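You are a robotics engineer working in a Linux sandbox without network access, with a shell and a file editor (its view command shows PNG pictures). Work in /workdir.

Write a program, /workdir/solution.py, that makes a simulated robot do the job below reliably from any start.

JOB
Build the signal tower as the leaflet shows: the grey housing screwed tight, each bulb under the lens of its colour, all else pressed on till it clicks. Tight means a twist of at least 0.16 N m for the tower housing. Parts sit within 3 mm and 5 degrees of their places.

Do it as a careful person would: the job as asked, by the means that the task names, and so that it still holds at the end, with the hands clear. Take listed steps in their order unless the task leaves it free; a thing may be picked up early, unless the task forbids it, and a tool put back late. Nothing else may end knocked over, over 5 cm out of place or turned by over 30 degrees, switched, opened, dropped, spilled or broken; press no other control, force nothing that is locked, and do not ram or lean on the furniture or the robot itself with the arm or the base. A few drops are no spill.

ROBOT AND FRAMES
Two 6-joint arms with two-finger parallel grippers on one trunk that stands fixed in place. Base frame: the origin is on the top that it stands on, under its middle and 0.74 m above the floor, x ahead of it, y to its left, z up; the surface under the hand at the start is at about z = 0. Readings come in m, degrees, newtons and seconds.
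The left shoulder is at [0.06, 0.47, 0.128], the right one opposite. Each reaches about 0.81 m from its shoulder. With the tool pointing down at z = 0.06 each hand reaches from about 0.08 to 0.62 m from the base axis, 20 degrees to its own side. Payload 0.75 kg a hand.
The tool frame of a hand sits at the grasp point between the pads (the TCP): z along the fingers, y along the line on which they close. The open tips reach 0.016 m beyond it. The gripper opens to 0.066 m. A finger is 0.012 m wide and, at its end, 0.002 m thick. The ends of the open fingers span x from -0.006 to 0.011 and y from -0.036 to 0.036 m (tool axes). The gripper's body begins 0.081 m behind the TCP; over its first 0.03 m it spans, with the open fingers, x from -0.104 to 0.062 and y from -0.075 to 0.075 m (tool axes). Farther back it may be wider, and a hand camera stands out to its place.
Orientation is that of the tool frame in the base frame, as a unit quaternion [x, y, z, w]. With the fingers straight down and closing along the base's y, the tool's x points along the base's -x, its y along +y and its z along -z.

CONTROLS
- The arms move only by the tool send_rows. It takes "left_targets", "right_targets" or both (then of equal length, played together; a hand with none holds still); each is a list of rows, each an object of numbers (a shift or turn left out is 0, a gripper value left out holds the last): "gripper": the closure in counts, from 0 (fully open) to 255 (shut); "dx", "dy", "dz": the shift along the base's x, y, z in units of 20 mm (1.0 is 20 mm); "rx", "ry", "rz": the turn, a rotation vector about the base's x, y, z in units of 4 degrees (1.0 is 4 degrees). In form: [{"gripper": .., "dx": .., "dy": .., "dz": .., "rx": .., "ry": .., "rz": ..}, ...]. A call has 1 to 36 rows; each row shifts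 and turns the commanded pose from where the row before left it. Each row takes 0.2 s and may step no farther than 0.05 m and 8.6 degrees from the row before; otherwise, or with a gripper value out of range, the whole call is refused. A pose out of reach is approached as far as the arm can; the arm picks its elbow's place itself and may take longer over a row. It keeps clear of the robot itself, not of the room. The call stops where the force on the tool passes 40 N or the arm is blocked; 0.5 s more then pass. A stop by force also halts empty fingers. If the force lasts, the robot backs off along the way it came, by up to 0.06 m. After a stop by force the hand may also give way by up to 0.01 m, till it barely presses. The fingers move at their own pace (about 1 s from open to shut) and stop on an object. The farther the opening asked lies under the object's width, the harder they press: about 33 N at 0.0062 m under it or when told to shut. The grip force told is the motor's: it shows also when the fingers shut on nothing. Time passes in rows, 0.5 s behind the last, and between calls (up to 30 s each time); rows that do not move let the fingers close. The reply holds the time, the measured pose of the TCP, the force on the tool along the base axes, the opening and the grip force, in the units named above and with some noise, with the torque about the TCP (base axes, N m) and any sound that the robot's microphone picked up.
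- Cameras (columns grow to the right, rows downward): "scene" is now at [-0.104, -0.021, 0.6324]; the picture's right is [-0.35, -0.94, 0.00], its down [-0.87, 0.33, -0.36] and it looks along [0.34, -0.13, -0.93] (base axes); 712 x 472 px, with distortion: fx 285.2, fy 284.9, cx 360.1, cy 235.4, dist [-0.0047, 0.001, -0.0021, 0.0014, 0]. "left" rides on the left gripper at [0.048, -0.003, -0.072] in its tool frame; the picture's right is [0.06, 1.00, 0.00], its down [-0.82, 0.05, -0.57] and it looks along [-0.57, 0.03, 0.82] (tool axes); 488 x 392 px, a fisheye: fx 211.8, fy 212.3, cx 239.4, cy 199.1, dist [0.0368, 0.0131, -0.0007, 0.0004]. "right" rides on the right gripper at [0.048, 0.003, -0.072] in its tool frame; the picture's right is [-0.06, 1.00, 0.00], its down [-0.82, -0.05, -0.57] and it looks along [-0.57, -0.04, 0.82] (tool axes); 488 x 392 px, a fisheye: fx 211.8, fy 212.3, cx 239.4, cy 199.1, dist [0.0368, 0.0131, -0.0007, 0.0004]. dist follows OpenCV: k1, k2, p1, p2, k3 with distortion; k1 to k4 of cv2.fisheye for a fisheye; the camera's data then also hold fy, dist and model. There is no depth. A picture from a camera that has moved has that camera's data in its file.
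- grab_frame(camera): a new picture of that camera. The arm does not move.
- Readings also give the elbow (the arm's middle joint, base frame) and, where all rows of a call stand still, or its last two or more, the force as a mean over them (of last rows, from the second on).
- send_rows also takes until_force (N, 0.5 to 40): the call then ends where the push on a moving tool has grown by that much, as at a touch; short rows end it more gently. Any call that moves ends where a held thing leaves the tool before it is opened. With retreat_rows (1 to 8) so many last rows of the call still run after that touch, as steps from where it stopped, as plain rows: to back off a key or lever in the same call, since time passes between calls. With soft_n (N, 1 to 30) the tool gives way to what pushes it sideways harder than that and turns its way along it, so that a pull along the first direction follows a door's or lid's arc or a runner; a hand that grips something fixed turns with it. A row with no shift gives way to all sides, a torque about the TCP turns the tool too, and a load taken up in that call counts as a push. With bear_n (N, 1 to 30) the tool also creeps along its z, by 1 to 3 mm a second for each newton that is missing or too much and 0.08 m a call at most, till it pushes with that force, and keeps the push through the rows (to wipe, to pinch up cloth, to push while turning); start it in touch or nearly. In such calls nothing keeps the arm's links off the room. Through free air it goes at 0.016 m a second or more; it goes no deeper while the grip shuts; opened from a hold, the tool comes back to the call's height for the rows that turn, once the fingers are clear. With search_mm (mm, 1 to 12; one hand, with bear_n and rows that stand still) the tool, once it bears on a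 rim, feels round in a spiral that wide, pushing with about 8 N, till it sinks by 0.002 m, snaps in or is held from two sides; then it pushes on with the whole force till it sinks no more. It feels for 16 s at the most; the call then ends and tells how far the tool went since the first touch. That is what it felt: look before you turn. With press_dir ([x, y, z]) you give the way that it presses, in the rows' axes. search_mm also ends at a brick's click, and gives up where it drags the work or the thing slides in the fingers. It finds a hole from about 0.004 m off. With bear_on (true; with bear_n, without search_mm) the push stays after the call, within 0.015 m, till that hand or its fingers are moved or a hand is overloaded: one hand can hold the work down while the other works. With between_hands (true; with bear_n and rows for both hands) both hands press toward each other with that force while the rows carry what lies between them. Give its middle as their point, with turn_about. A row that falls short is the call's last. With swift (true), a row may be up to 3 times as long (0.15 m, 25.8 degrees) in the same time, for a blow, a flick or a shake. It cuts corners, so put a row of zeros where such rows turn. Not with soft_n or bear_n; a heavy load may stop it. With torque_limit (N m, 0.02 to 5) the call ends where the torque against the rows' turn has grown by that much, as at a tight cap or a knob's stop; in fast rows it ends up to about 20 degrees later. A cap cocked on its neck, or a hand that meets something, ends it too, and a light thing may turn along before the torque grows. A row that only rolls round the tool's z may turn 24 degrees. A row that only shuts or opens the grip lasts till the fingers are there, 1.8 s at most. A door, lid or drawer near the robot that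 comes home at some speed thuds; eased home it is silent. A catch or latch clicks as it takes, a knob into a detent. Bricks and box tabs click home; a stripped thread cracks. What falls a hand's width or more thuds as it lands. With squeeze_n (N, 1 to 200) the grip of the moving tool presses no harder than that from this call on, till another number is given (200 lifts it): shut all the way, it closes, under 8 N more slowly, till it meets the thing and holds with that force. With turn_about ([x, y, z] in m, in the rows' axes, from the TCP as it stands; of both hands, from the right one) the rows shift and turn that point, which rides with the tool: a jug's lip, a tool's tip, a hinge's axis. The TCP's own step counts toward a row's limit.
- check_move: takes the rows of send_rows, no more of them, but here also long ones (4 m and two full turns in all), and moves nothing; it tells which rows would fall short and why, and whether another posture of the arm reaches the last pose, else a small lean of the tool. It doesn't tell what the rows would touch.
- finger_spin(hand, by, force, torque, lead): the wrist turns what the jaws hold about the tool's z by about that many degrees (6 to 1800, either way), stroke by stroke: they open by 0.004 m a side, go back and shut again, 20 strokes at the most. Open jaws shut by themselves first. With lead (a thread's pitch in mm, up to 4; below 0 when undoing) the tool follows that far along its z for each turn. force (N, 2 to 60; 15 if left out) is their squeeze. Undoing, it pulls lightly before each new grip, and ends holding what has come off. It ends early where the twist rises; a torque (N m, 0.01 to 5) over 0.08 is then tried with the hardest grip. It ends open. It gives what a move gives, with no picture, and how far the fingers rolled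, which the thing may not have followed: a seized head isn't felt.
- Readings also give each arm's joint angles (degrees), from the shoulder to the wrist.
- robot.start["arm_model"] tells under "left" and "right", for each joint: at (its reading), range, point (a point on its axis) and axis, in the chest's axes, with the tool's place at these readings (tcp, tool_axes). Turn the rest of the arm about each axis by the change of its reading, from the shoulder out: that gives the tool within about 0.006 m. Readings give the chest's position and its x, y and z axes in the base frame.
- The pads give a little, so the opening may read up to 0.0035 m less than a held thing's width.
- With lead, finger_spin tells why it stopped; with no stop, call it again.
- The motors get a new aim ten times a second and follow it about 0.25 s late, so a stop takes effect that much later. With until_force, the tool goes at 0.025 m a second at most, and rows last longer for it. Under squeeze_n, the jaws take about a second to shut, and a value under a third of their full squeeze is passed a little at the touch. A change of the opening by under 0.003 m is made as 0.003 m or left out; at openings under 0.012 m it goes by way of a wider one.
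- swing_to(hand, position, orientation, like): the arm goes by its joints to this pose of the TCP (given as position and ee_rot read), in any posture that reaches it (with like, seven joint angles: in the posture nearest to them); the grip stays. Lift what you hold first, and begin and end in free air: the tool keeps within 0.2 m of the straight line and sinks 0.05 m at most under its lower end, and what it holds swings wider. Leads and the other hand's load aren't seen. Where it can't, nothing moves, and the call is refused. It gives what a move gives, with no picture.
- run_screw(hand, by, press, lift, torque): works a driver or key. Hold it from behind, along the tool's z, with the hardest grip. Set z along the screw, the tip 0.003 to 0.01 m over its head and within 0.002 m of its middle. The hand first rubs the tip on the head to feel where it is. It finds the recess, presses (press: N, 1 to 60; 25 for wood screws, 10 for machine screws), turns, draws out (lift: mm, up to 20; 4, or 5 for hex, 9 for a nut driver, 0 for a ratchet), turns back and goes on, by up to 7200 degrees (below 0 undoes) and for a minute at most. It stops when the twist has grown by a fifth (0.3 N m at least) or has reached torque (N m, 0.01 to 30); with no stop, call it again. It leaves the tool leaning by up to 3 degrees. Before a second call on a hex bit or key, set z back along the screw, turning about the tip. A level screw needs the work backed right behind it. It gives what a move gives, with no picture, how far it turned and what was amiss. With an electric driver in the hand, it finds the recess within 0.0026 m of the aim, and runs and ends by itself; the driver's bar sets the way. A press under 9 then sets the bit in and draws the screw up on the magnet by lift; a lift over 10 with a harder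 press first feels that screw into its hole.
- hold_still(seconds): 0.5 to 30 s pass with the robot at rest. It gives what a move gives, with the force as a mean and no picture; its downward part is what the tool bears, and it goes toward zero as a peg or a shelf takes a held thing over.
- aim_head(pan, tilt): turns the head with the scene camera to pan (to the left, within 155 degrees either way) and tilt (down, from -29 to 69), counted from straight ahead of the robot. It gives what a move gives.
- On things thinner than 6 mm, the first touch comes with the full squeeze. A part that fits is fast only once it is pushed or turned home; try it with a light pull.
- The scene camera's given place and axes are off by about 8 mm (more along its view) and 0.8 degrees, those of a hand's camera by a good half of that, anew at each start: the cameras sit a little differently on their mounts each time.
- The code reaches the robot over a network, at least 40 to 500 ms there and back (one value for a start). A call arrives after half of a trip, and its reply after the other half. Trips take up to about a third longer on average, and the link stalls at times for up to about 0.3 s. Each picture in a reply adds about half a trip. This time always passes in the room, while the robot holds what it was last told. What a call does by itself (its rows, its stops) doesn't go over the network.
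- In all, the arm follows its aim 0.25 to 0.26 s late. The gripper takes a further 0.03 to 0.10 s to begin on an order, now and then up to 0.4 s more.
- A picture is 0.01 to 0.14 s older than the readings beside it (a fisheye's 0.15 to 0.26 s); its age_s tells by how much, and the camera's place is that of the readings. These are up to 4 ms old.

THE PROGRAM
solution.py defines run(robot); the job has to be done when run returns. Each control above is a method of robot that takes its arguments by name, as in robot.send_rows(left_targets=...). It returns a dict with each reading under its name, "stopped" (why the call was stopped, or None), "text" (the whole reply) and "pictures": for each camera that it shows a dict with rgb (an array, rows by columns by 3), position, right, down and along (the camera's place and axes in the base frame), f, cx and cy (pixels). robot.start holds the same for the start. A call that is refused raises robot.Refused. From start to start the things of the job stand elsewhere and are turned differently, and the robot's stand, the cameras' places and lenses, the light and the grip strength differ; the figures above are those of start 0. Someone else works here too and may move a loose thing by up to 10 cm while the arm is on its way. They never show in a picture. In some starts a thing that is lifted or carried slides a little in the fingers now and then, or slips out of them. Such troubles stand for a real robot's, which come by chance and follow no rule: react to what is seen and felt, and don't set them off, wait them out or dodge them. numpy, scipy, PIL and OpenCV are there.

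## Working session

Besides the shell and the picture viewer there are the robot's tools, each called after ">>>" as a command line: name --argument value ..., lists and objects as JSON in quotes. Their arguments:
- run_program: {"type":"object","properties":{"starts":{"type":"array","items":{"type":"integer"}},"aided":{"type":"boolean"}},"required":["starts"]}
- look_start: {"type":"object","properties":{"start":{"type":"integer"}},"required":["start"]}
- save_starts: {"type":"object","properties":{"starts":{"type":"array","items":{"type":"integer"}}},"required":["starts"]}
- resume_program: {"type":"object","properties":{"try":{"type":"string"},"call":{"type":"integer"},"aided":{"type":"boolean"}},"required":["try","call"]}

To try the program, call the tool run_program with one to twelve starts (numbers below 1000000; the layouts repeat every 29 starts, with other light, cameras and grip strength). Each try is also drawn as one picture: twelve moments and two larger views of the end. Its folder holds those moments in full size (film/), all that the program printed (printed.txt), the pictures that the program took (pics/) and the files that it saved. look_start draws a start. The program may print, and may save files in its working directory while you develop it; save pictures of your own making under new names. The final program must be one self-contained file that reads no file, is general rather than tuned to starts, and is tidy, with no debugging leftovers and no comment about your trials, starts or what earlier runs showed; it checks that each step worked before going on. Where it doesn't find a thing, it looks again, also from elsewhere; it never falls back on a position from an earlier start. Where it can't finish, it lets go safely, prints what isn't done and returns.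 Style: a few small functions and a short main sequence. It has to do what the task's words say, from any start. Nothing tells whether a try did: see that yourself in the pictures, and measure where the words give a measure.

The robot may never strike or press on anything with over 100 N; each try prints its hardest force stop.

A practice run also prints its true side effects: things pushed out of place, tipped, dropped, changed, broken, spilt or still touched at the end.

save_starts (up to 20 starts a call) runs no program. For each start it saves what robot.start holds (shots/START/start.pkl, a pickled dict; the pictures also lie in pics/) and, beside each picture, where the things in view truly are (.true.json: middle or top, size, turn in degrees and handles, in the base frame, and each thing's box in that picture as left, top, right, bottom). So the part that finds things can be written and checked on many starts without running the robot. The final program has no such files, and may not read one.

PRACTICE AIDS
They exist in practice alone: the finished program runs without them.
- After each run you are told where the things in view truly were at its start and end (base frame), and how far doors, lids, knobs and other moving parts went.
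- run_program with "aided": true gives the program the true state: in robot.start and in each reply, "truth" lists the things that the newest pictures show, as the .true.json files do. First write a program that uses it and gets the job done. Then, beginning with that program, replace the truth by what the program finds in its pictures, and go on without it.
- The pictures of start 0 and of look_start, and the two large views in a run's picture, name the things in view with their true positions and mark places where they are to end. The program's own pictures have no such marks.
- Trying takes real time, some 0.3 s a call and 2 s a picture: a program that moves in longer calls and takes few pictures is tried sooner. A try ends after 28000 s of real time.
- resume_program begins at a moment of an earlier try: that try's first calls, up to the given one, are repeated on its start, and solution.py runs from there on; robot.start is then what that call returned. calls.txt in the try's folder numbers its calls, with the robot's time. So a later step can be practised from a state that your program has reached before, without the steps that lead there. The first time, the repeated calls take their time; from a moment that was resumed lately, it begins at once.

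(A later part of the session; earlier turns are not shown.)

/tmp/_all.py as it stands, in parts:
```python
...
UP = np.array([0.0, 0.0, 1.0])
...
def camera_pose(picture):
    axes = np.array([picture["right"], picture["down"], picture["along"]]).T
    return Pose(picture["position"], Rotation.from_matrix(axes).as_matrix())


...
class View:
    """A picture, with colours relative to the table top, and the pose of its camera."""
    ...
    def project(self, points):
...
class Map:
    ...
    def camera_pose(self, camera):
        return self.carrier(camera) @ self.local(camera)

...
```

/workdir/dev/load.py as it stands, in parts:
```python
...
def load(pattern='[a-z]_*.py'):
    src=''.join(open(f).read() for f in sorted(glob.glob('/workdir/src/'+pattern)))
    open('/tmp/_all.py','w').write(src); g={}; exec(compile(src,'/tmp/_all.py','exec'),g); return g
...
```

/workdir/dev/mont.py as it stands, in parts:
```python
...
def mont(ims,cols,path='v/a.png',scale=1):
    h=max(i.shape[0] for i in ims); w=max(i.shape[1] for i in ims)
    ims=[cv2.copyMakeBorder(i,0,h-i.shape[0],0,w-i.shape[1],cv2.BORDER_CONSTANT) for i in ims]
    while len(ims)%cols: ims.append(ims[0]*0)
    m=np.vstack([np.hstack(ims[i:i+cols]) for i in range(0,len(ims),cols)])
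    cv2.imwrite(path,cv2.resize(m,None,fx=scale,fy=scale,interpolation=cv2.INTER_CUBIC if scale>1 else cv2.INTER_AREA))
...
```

>>> run_program --starts '[2187,2188,2189,2190,2191,2192,2193,2194,2195,2196,2197,2198]'

```text
start 2187: the program ran to its end; ended at 512 s after 348 calls; force stops 1, the hardest at 40 N; side effects: none; picture: runs/067_start2187/film.png
truly, at the start (base frame, m): tower housing middle [0.22, -0.079, 0.023], turned 10.0 degrees; green bulb middle [0.185, 0.128, 0.008], turned -93.0 degrees; green lens middle [0.36, -0.078, 0.023], turned 33.0 degrees; yellow bulb middle [0.139, 0.338, 0.008], turned 111.0 degrees; yellow lens middle [0.341, 0.29, 0.023], turned -159.0 degrees; red bulb middle [0.267, 0.263, 0.008], turned -145.0 degrees; red lens middle [0.263, 0.15, 0.023], turned -169.0 degrees; tower buzzer middle [0.032, 0.335, 0.016], turned 45.0 degrees; tower cover middle [0.298, -0.282, 0.009], turned -90.0 degrees; signal tower leaflet middle [0.532, 0.178, 0.133], turned -94.0 degrees; bulb block middle [0.19, 0.265, 0.008], turned -90.0 degrees
truly, at the end (base frame, m): tower housing middle [0.17, 0.05, 0.045], turned 38.0 degrees; green lens middle [0.17, 0.05, 0.085], turned 48.0 degrees; yellow lens middle [0.17, 0.05, 0.125], turned 171.0 degrees; red lens middle [0.17, 0.05, 0.165], turned 176.0 degrees; tower buzzer middle [0.17, 0.05, 0.198], turned 180.0 degrees; tower cover middle [0.17, 0.05, 0.217], turned -16.0 degrees; bulb block middle [0.19, 0.265, 0.008], turned -90.0 degrees; signal tower leaflet middle [0.532, 0.178, 0.133], turned -94.0 degrees
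Mishap: the cover is not where it was.
The signal tower is built.

start 2188: the program ran to its end; ended at 603 s after 368 calls; force stops 1, the hardest at 40 N; side effects: none; picture: runs/067_start2188/film.png
truly, at the start (base frame, m): tower housing middle [0.132, 0.03, 0.023], turned -166.0 degrees; green bulb middle [0.243, 0.002, 0.008], turned -72.0 degrees; green lens middle [0.251, -0.273, 0.023], turned -127.0 degrees; yellow bulb middle [0.135, 0.262, 0.008], turned -5.0 degrees; yellow lens middle [0.406, 0.306, 0.023], turned -120.0 degrees; red bulb middle [0.357, 0.423, 0.008], turned 141.0 degrees; red lens middle [0.417, 0.014, 0.023], turned 135.0 degrees; tower buzzer middle [0.323, 0.12, 0.016], turned -128.0 degrees; tower cover middle [0.48, -0.12, 0.009], turned 69.0 degrees; signal tower leaflet middle [0.576, 0.153, 0.133], turned -87.0 degrees; bulb block middle [0.24, 0.365, 0.008], turned -90.0 degrees
truly, at the end (base frame, m): tower housing middle [0.22, 0.15, 0.045], turned -153.0 degrees; green lens middle [0.22, 0.15, 0.085], turned 53.0 degrees; yellow lens middle [0.22, 0.15, 0.125], turned -151.0 degrees; red lens middle [0.22, 0.15, 0.165], turned 104.0 degrees; tower buzzer middle [0.22, 0.15, 0.198], turned -143.0 degrees; tower cover middle [0.22, 0.15, 0.217], turned 68.0 degrees; bulb block middle [0.24, 0.365, 0.008], turned -90.0 degrees
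A catch is open: pressing the green lens again.
A catch is open: pressing the yellow lens again.
The signal tower is built.

start 2189: the program ran to its end; ended at 622 s after 345 calls; force stops 0; side effects: none; picture: runs/067_start2189/film.png
truly, at the start (base frame, m): tower housing middle [0.355, 0.201, 0.023], turned 133.0 degrees; green bulb middle [0.157, 0.165, 0.008], turned -61.0 degrees; green lens middle [0.306, -0.144, 0.023], turned 50.0 degrees; yellow bulb middle [0.274, 0.256, 0.008], turned -54.0 degrees; yellow lens middle [0.297, 0.087, 0.023], turned -77.0 degrees; red bulb middle [0.363, 0.285, 0.008], turned -61.0 degrees; red lens middle [0.236, -0.005, 0.023], turned 117.0 degrees; tower buzzer middle [0.134, 0.275, 0.016], turned -150.0 degrees; tower cover middle [0.197, -0.287, 0.009], turned 147.0 degrees; signal tower leaflet middle [0.523, 0.01, 0.133], turned -87.0 degrees; bulb block middle [0.244, 0.281, 0.008], turned -101.0 degrees
truly, at the end (base frame, m): tower housing middle [0.17, 0.1, 0.045], turned -151.0 degrees; green lens middle [0.17, 0.1, 0.085], turned 20.0 degrees; yellow lens middle [0.17, 0.1, 0.125], turned -107.0 degrees; red lens middle [0.17, 0.1, 0.165], turned 99.0 degrees; tower buzzer middle [0.17, 0.1, 0.198], turned -87.0 degrees; tower cover middle [0.17, 0.1, 0.217], turned 27.0 degrees; bulb block middle [0.243, 0.281, 0.008], turned -101.0 degrees
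Mishap: the housing is not where it was.
The signal tower is built.

start 2190: the program ran to its end; ended at 679 s after 377 calls; force stops 1, the hardest at 40 N; side effects: none; picture: runs/067_start2190/film.png
truly, at the start (base frame, m): tower housing middle [0.25, 0.183, 0.023], turned -162.0 degrees; green bulb middle [0.071, 0.104, 0.008], turned 146.0 degrees; green lens middle [0.057, -0.229, 0.023], turned 43.0 degrees; yellow bulb middle [-0.011, 0.177, 0.008], turned 50.0 degrees; yellow lens middle [0.325, -0.022, 0.023], turned -127.0 degrees; red bulb middle [0.024, 0.084, 0.008], turned 23.0 degrees; red lens middle [0.214, 0.096, 0.023], turned 150.0 degrees; tower buzzer middle [0.235, 0.311, 0.016], turned -49.0 degrees; tower cover middle [0.118, -0.071, 0.009], turned 147.0 degrees; signal tower leaflet middle [0.49, 0.072, 0.133], turned -87.0 degrees; bulb block middle [0.14, 0.265, 0.008], turned -90.0 degrees
truly, at the end (base frame, m): tower housing middle [0.12, 0.05, 0.045], turned 177.0 degrees; green lens middle [0.12, 0.05, 0.085], turned -78.0 degrees; yellow lens middle [0.12, 0.05, 0.125], turned -50.0 degrees; red lens middle [0.12, 0.05, 0.165], turned 75.0 degrees; tower buzzer middle [0.12, 0.05, 0.198], turned 10.0 degrees; tower cover middle [0.12, 0.05, 0.217], turned 117.0 degrees; bulb block middle [0.14, 0.265, 0.008], turned -90.0 degrees
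Mishap: stopped in row 8 (right hand): the held thing left the tool; the commanded pose is now the measured one.
The signal tower is built.

start 2191: the program ran to its end; ended at 539 s after 323 calls; force stops 0; side effects: none; picture: runs/067_start2191/film.png
truly, at the start (base frame, m): tower housing middle [0.365, 0.023, 0.023], turned -173.0 degrees; green bulb middle [0.365, 0.225, 0.008], turned -167.0 degrees; green lens middle [0.372, -0.074, 0.023], turned 144.0 degrees; yellow bulb middle [0.3, 0.195, 0.008], turned 45.0 degrees; yellow lens middle [0.135, -0.151, 0.023], turned -101.0 degrees; red bulb middle [0.377, 0.151, 0.008], turned -114.0 degrees; red lens middle [0.319, -0.26, 0.023], turned 42.0 degrees; tower buzzer middle [0.244, 0.355, 0.016], turned 166.0 degrees; tower cover middle [0.262, 0.087, 0.009], turned 61.0 degrees; signal tower leaflet middle [0.538, 0.009, 0.133], turned -91.0 degrees; bulb block middle [0.19, 0.215, 0.008], turned -90.0 degrees
truly, at the end (base frame, m): tower housing middle [0.17, 0.0, 0.045], turned 171.0 degrees; green lens middle [0.17, 0.0, 0.085], turned -156.0 degrees; yellow lens middle [0.17, 0.0, 0.125], turned -101.0 degrees; red lens middle [0.17, 0.0, 0.165], turned 72.0 degrees; tower buzzer middle [0.17, 0.0, 0.198], turned -17.0 degrees; tower cover middle [0.17, 0.0, 0.217], turned 70.0 degrees; bulb block middle [0.19, 0.215, 0.008], turned -90.0 degrees
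Mishap: the green bulb is not where it was.
The signal tower is built.

start 2192: the program ran to its end; ended at 470 s after 300 calls; force stops 0; side effects: none; picture: runs/067_start2192/film.png
truly, at the start (base frame, m): tower housing middle [0.123, -0.206, 0.023], turned -65.0 degrees; green bulb middle [0.375, -0.071, 0.008], turned 172.0 degrees; green lens middle [0.315, -0.163, 0.023], turned 146.0 degrees; yellow bulb middle [0.207, 0.459, 0.008], turned 122.0 degrees; yellow lens middle [0.295, -0.022, 0.023], turned -70.0 degrees; red bulb middle [0.328, 0.175, 0.008], turned 114.0 degrees; red lens middle [0.383, 0.271, 0.023], turned -44.0 degrees; tower buzzer middle [0.335, 0.068, 0.016], turned -173.0 degrees; tower cover middle [0.33, -0.252, 0.009], turned -20.0 degrees; signal tower leaflet middle [0.585, 0.018, 0.133], turned -95.0 degrees; bulb block middle [0.24, 0.265, 0.008], turned -90.0 degrees
truly, at the end (base frame, m): tower housing middle [0.22, 0.05, 0.045], turned -161.0 degrees; green lens middle [0.22, 0.05, 0.085], turned 9.0 degrees; yellow lens middle [0.22, 0.05, 0.125], turned -69.0 degrees; red lens middle [0.22, 0.05, 0.165], turned -88.0 degrees; tower buzzer middle [0.22, 0.05, 0.198], turned 67.0 degrees; tower cover middle [0.22, 0.05, 0.217], turned 55.0 degrees; bulb block middle [0.24, 0.265, 0.008], turned -90.0 degrees
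Mishap: the green lens is not where it was.
The signal tower is built.

start 2193: the program ran to its end; ended at 586 s after 359 calls; force stops 0; side effects: none; picture: runs/067_start2193/film.png
truly, at the start (base frame, m): tower housing middle [0.402, 0.168, 0.023], turned 178.0 degrees; green bulb middle [0.333, 0.423, 0.008], turned 58.0 degrees; green lens middle [0.155, -0.215, 0.023], turned -118.0 degrees; yellow bulb middle [0.198, 0.078, 0.008], turned 102.0 degrees; yellow lens middle [0.231, 0.229, 0.023], turned 161.0 degrees; red bulb middle [0.36, 0.332, 0.008], turned -145.0 degrees; red lens middle [0.351, -0.064, 0.023], turned 112.0 degrees; tower buzzer middle [0.277, 0.065, 0.016], turned -7.0 degrees; tower cover middle [0.359, 0.063, 0.009], turned -131.0 degrees; signal tower leaflet middle [0.561, 0.169, 0.133], turned -87.0 degrees; bulb block middle [0.24, 0.365, 0.008], turned -90.0 degrees
truly, at the end (base frame, m): tower housing middle [0.22, 0.15, 0.045], turned -95.0 degrees; green lens middle [0.22, 0.15, 0.085], turned 122.0 degrees; yellow lens middle [0.22, 0.15, 0.125], turned 12.0 degrees; red lens middle [0.22, 0.15, 0.165], turned 110.0 degrees; tower buzzer middle [0.22, 0.15, 0.198], turned -38.0 degrees; tower cover middle [0.22, 0.15, 0.217], turned -139.0 degrees; bulb block middle [0.24, 0.365, 0.008], turned -90.0 degrees; signal tower leaflet middle [0.561, 0.169, 0.133], turned -87.0 degrees
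Mishap: stopped in row 6 (left hand): the held thing left the tool; the commanded pose is now the measured one.
A catch is open: pressing the green lens again.
The signal tower is built.

start 2194: the program ran to its end; ended at 500 s after 321 calls; force stops 0; side effects: none; picture: runs/067_start2194/film.png
truly, at the start (base frame, m): tower housing middle [0.111, -0.09, 0.023], turned 29.0 degrees; green bulb middle [0.149, 0.098, 0.008], turned -2.0 degrees; green lens middle [0.426, -0.225, 0.023], turned 112.0 degrees; yellow bulb middle [0.356, 0.353, 0.008], turned 140.0 degrees; yellow lens middle [0.409, 0.149, 0.023], turned -8.0 degrees; red bulb middle [0.209, 0.218, 0.008], turned 140.0 degrees; red lens middle [0.442, -0.027, 0.023], turned -83.0 degrees; tower buzzer middle [0.27, 0.492, 0.016], turned 164.0 degrees; tower cover middle [0.309, -0.167, 0.009], turned 180.0 degrees; signal tower leaflet middle [0.624, 0.015, 0.133], turned -83.0 degrees; bulb block middle [0.29, 0.315, 0.008], turned -90.0 degrees
truly, at the end (base frame, m): tower housing middle [0.27, 0.1, 0.045], turned 59.0 degrees; green lens middle [0.27, 0.1, 0.085], turned -173.0 degrees; yellow lens middle [0.27, 0.1, 0.125], turned -68.0 degrees; red lens middle [0.27, 0.1, 0.165], turned -99.0 degrees; tower buzzer middle [0.27, 0.1, 0.198], turned -165.0 degrees; tower cover middle [0.27, 0.1, 0.217], turned 165.0 degrees; bulb block middle [0.29, 0.315, 0.008], turned -90.0 degrees
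The signal tower is built.

start 2195: the program ran to its end; ended at 564 s after 359 calls; force stops 0; side effects: none; picture: runs/067_start2195/film.png
truly, at the start (base frame, m): tower housing middle [0.007, -0.224, 0.023], turned -57.0 degrees; green bulb middle [0.261, 0.115, 0.008], turned -126.0 degrees; green lens middle [0.408, -0.161, 0.023], turned 177.0 degrees; yellow bulb middle [0.126, 0.182, 0.008], turned -76.0 degrees; yellow lens middle [0.067, 0.272, 0.023], turned -174.0 degrees; red bulb middle [0.18, -0.283, 0.008], turned 47.0 degrees; red lens middle [0.383, -0.309, 0.023], turned 61.0 degrees; tower buzzer middle [0.322, 0.046, 0.016], turned 11.0 degrees; tower cover middle [0.248, -0.039, 0.009], turned 117.0 degrees; bulb block middle [0.19, 0.115, 0.008], turned -90.0 degrees; signal tower leaflet middle [0.55, -0.101, 0.133], turned -90.0 degrees
truly, at the end (base frame, m): tower housing middle [0.17, -0.1, 0.045], turned -73.0 degrees; green lens middle [0.17, -0.1, 0.085], turned -138.0 degrees; yellow lens middle [0.17, -0.1, 0.125], turned 52.0 degrees; red bulb middle [0.17, -0.1, 0.157], turned 49.0 degrees; red lens middle [0.17, -0.1, 0.165], turned 90.0 degrees; tower buzzer middle [0.17, -0.1, 0.198], turned 26.0 degrees; tower cover middle [0.17, -0.1, 0.217], turned -77.0 degrees; bulb block middle [0.19, 0.115, 0.008], turned -90.0 degrees
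The signal tower is built.

start 2196: the program ran to its end; ended at 596 s after 376 calls; force stops 0; side effects: none; picture: runs/067_start2196/film.png
truly, at the start (base frame, m): tower housing middle [0.263, -0.124, 0.023], turned 107.0 degrees; green bulb middle [0.289, 0.229, 0.008], turned -83.0 degrees; green lens middle [0.229, -0.219, 0.023], turned -108.0 degrees; yellow bulb middle [0.406, 0.326, 0.008], turned 150.0 degrees; yellow lens middle [0.286, 0.152, 0.023], turned 128.0 degrees; red bulb middle [0.372, 0.392, 0.008], turned -74.0 degrees; red lens middle [-0.003, -0.122, 0.023], turned 95.0 degrees; tower buzzer middle [0.293, 0.055, 0.016], turned 24.0 degrees; tower cover middle [0.364, -0.272, 0.009], turned 142.0 degrees; bulb block middle [0.19, 0.215, 0.008], turned -90.0 degrees; signal tower leaflet middle [0.525, 0.055, 0.133], turned -93.0 degrees
truly, at the end (base frame, m): tower housing middle [0.17, 0.0, 0.045], turned 125.0 degrees; green lens middle [0.17, 0.0, 0.085], turned -108.0 degrees; yellow lens middle [0.17, 0.0, 0.125], turned 98.0 degrees; red bulb middle [0.17, 0.0, 0.157], turned 75.0 degrees; red lens middle [0.17, 0.0, 0.165], turned 35.0 degrees; tower buzzer middle [0.17, 0.0, 0.198], turned 39.0 degrees; tower cover middle [0.17, 0.0, 0.217], turned -173.0 degrees; bulb block middle [0.19, 0.215, 0.008], turned -90.0 degrees
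Mishap: the yellow bulb is not where it was.
The signal tower is built.

start 2197: the program ran to its end; ended at 572 s after 332 calls; force stops 0; side effects: none; picture: runs/067_start2197/film.png
truly, at the start (base frame, m): tower housing middle [0.097, -0.085, 0.023], turned 85.0 degrees; green bulb middle [0.287, 0.251, 0.008], turned 8.0 degrees; green lens middle [0.237, -0.143, 0.023], turned -31.0 degrees; yellow bulb middle [0.265, 0.182, 0.008], turned -59.0 degrees; yellow lens middle [0.281, 0.409, 0.023], turned 126.0 degrees; red bulb middle [0.168, 0.243, 0.008], turned 62.0 degrees; red lens middle [0.352, -0.004, 0.023], turned 10.0 degrees; tower buzzer middle [0.255, 0.074, 0.016], turned -90.0 degrees; tower cover middle [0.237, -0.023, 0.009], turned 133.0 degrees; signal tower leaflet middle [0.503, 0.134, 0.133], turned -90.0 degrees; bulb block middle [0.19, 0.365, 0.008], turned -90.0 degrees
truly, at the end (base frame, m): tower housing middle [0.17, 0.15, 0.045], turned 105.0 degrees; green lens middle [0.17, 0.15, 0.085], turned -46.0 degrees; yellow lens middle [0.17, 0.15, 0.125], turned 51.0 degrees; red lens middle [0.17, 0.15, 0.165], turned 54.0 degrees; tower buzzer middle [0.17, 0.15, 0.198], turned -89.0 degrees; tower cover middle [0.17, 0.15, 0.217], turned 133.0 degrees; bulb block middle [0.19, 0.365, 0.008], turned -90.0 degrees; signal tower leaflet middle [0.503, 0.134, 0.133], turned -90.0 degrees
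The signal tower is built.

start 2198: the program ran to its end; ended at 720 s after 412 calls; force stops 0; side effects: none; picture: runs/067_start2198/film.png
truly, at the start (base frame, m): tower housing middle [0.45, 0.163, 0.023], turned -108.0 degrees; green bulb middle [0.211, 0.258, 0.008], turned 111.0 degrees; green lens middle [0.222, 0.043, 0.023], turned 33.0 degrees; yellow bulb middle [0.179, 0.355, 0.008], turned -148.0 degrees; yellow lens middle [0.371, 0.119, 0.023], turned 179.0 degrees; red bulb middle [0.326, 0.204, 0.008], turned -20.0 degrees; red lens middle [0.504, -0.181, 0.023], turned -35.0 degrees; tower buzzer middle [0.388, 0.378, 0.016], turned -48.0 degrees; tower cover middle [0.319, -0.158, 0.009], turned -121.0 degrees; bulb block middle [0.29, 0.315, 0.008], turned -90.0 degrees; signal tower leaflet middle [0.618, 0.207, 0.133], turned -91.0 degrees
truly, at the end (base frame, m): tower housing middle [0.27, 0.1, 0.045], turned 150.0 degrees; green lens middle [0.27, 0.1, 0.085], turned 143.0 degrees; yellow lens middle [0.27, 0.1, 0.125], turned 75.0 degrees; red lens middle [0.27, 0.1, 0.165], turned -38.0 degrees; tower buzzer middle [0.27, 0.1, 0.198], turned -33.0 degrees; tower cover middle [0.27, 0.1, 0.217], turned -136.0 degrees; bulb block middle [0.29, 0.315, 0.008], turned -90.0 degrees
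Mishap: the housing is not where it was.
Mishap: stopped in row 8 (left hand): the held thing left the tool; the commanded pose is now the measured one.
Mishap: stopped in row 7 (right hand): the held thing left the tool; the commanded pose is now the measured one.
The signal tower is built.
```

```bash
cd /workdir; cmp solution.py dev/final_067.py && echo same; cat dev/verify.py; ls runs/067_start2187 runs/067_start2187/film; head -c 1500 runs/067_start2187/calls.txt; python3 dev/verify.py 067
```

```text
same
import sys; sys.path.insert(0,'dev'); from load import *; from mont import mont
import numpy as np,cv2
globals().update(load('[a-f]_*.py')); LAY=pickle.load(open('dev/layouts.pkl','rb'))
ims=[]
def view(p):
    c=json.load(open(p[:-3]+'json')); rgb=cv2.imread(p)[:,:,::-1]; c=c.get('camera',c); pic=dict(c,rgb=rgb); pic.setdefault('f',c.get('fx'))
    return View(p.split('_')[-1][:-4],pic,camera_pose(pic)),rgb[:,:,::-1].copy()
for d in sorted(sum((glob.glob(f'runs/{r}*') for r in sys.argv[1:]),[])):
    s=int(d.split('start')[1]); base=np.array(LAY[s%29][0]['base'][0]); best={}
    for p in sorted(glob.glob(d+'/pics/*_left.png')+glob.glob(d+'/pics/*_right.png')):
        c=json.load(open(p[:-3]+'json')); c=c.get('camera',c)
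        if apart(c['position'],base)>0.16: continue
        v,bgr=view(p)
        for n,z,under in (('green bulb',.06,'housing'),('yellow bulb',.1,'green lens'),('red bulb',.14,'yellow lens')):
            dist=np.linalg.norm(v.pose.p-base-UP*z)
            if not 0.11<dist<0.23 or v.pose.p[2]<z+0.07: continue
            sc,low=search(v,under,Pose(base+UP*(z-.038)),30)
            if sc<0.55: continue
            sc2,pose=search(v,n,low.moved(UP*0.038),6); sc+=2*sc2
            if sc>best.get(n,(-9,))[0]:
                k=int(0.085*212/dist); best[n]=(sc,cv2.resize(cv2.getRectSubPix(bgr,(k,k),v.project(pose.p).tolist()),(120,120),interpolation=cv2.INTER_CUBIC))
    v,bgr=view(sorted(glob.glob(d+'/pics/*_scene.png'))[-1]); last=cv2.resize(cv2.getRectSubPix(bgr,(110,110),v.project(base+UP*0.12).tolist()),(120,120))
    im=np.hstack([best.get(n+' bulb',(0,last*0))[1] for n in SIGNALS]+[last]); cv2.putText(im,str(s),(3,14),0,0.5,(0,0,255),1); ims.append(im)
mont(ims,3)
runs/067_start2187:
calls.txt
film
film.png
pics
printed.txt
solution.py

runs/067_start2187/film:
00_0s.png
01_27s.png
02_54s.png
03_85s.png
04_124s.png
05_153s.png
06_206s.png
07_253s.png
08_334s.png
09_447s.png
10_464s.png
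11_512s.png
1 3.8 s send_rows
2 7.4 s send_rows
3 8.7 s aim_head
4 8.8 s grab_frame
5 16.0 s aim_head
6 16.1 s grab_frame
7 18.5 s aim_head
8 18.5 s grab_frame
9 22.1 s send_rows
10 22.2 s grab_frame
11 27.0 s send_rows
12 27.1 s grab_frame
13 32.2 s send_rows
14 32.3 s grab_frame
15 35.1 s send_rows
16 35.1 s grab_frame
17 39.5 s send_rows
18 43.9 s send_rows
19 44.0 s grab_frame
20 46.8 s send_rows
21 46.9 s grab_frame
22 49.4 s send_rows
23 49.4 s grab_frame
24 54.1 s send_rows
25 54.2 s grab_frame
26 56.0 s aim_head
27 56.1 s grab_frame
28 59.7 s send_rows
29 59.8 s grab_frame
30 61.9 s send_rows
31 63.3 s send_rows
32 64.7 s send_rows
33 64.7 s grab_frame
34 66.6 s send_rows
35 67.8 s send_rows
36 69.0 s send_rows
37 70.2 s send_rows
38 70.2 s grab_frame
39 72.0 s send_rows
40 74.2 s send_rows
41 74.3 s grab_frame
42 77.6 s send_rows
43 79.4 s send_rows
44 79.4 s grab_frame
45 82.1 s send_rows
46 83.4 s send_rows
47 83.5 s grab_frame
48 85.4 s send_rows
49 86.8 s send_rows
50 86.8 s check_move
51 86.9 s check_move
52 87.7 s send_rows
53 90.5 s send_rows
54 94.9 s send_rows
55 96.3 s send_rows
56 98.0 s send_rows
57 101.7 s send_rows
58 106.3 s send_rows
59 107.5 s send_rows
60 109.3 s send_rows
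61 112.9 s send_rows
62 117.2 s send_rows
63 118.7 s send_rows
64 120.3 s send_rows
65 123.0 s send_rows
66 124.3 s send_rows
67 125.7 s send_rows
68 127.4 s send_rows
69 128.2 s send_rows
70 129.0 s send_rows
71 129.7 s send_rows
72 130.5 s send_rows
73 131.3 s send_rows
74 132.3 s send_rows
```

View /workdir/v/a.png

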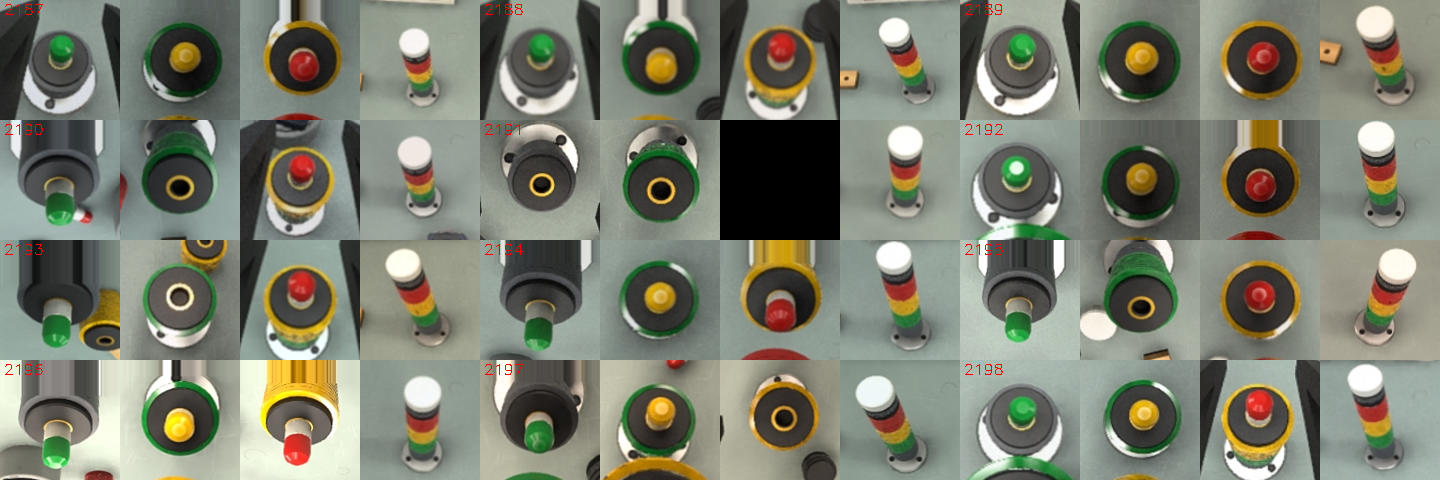

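```bash
cd /workdir; cat > dev/verify2.py <<'EOF'
import sys; sys.path.insert(0,'dev'); from load import *; from mont import mont
import numpy as np,cv2
globals().update(load('[a-f]_*.py')); LAY=pickle.load(open('dev/layouts.pkl','rb'))
ims=[]
for d in sys.argv[1:]:
    d='runs/'+d; s=int(d.split('start')[1]); base=np.array(LAY[s%29][0]['base'][0]); row=[]
    for p in sorted(glob.glob(d+'/pics/*_scene.png'))[3:]:
        c=json.load(open(p[:-3]+'json')); c=c.get('camera',c); bgr=cv2.imread(p); pic=dict(c,rgb=bgr[:,:,::-1]); pic.setdefault('f',c.get('fx'))
        v=View('scene',pic,camera_pose(pic))
        im=cv2.resize(cv2.getRectSubPix(bgr,(90,120),v.project(base+UP*0.11).tolist()),(105,140),interpolation=cv2.INTER_CUBIC)
        cv2.putText(im,f"{s}:{p.split('/')[-1][:3]}",(2,11),0,0.4,(0,0,255),1); row.append(im)
    ims+=row+[row[0]*0]*(-len(row)%14)
mont(ims,14)
EOF
python3 dev/verify2.py 067_start2190 067_start2191 067_start2193 067_start2195 067_start2197
```

```text
(no output)
```

View /workdir/v/a.png

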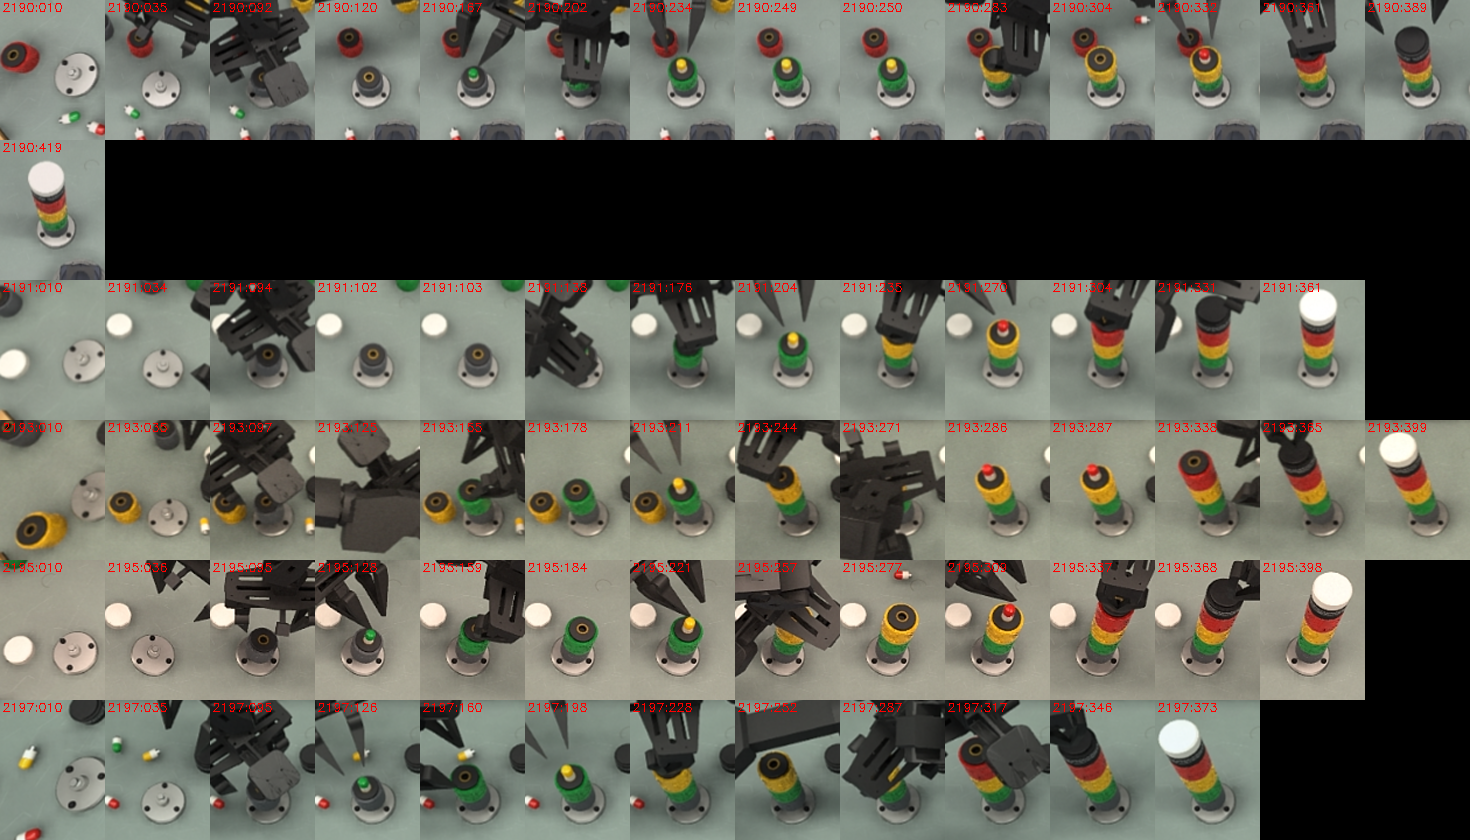

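```bash
cd /workdir; cat > dev/v_range.py <<'EOF'
import sys,glob,cv2; sys.path.insert(0,'dev'); from mont import mont
ims=[]
for spec in sys.argv[1:]:
    run,a,b=spec.split(':')
    for p in sorted(glob.glob(f'runs/{run}/pics/*t.png')):
        k=int(p.split('/')[-1][:3])
        if int(a)<=k<=int(b):
            im=cv2.resize(cv2.imread(p),(244,196),interpolation=cv2.INTER_AREA); cv2.putText(im,f'{run[-4:]}:{k}',(2,12),0,.45,(0,0,255),1); ims.append(im)
mont(ims,6)
EOF
python3 dev/v_range.py 067_start2191:120:176 067_start2197:270:317
```

```text
(no output)
```

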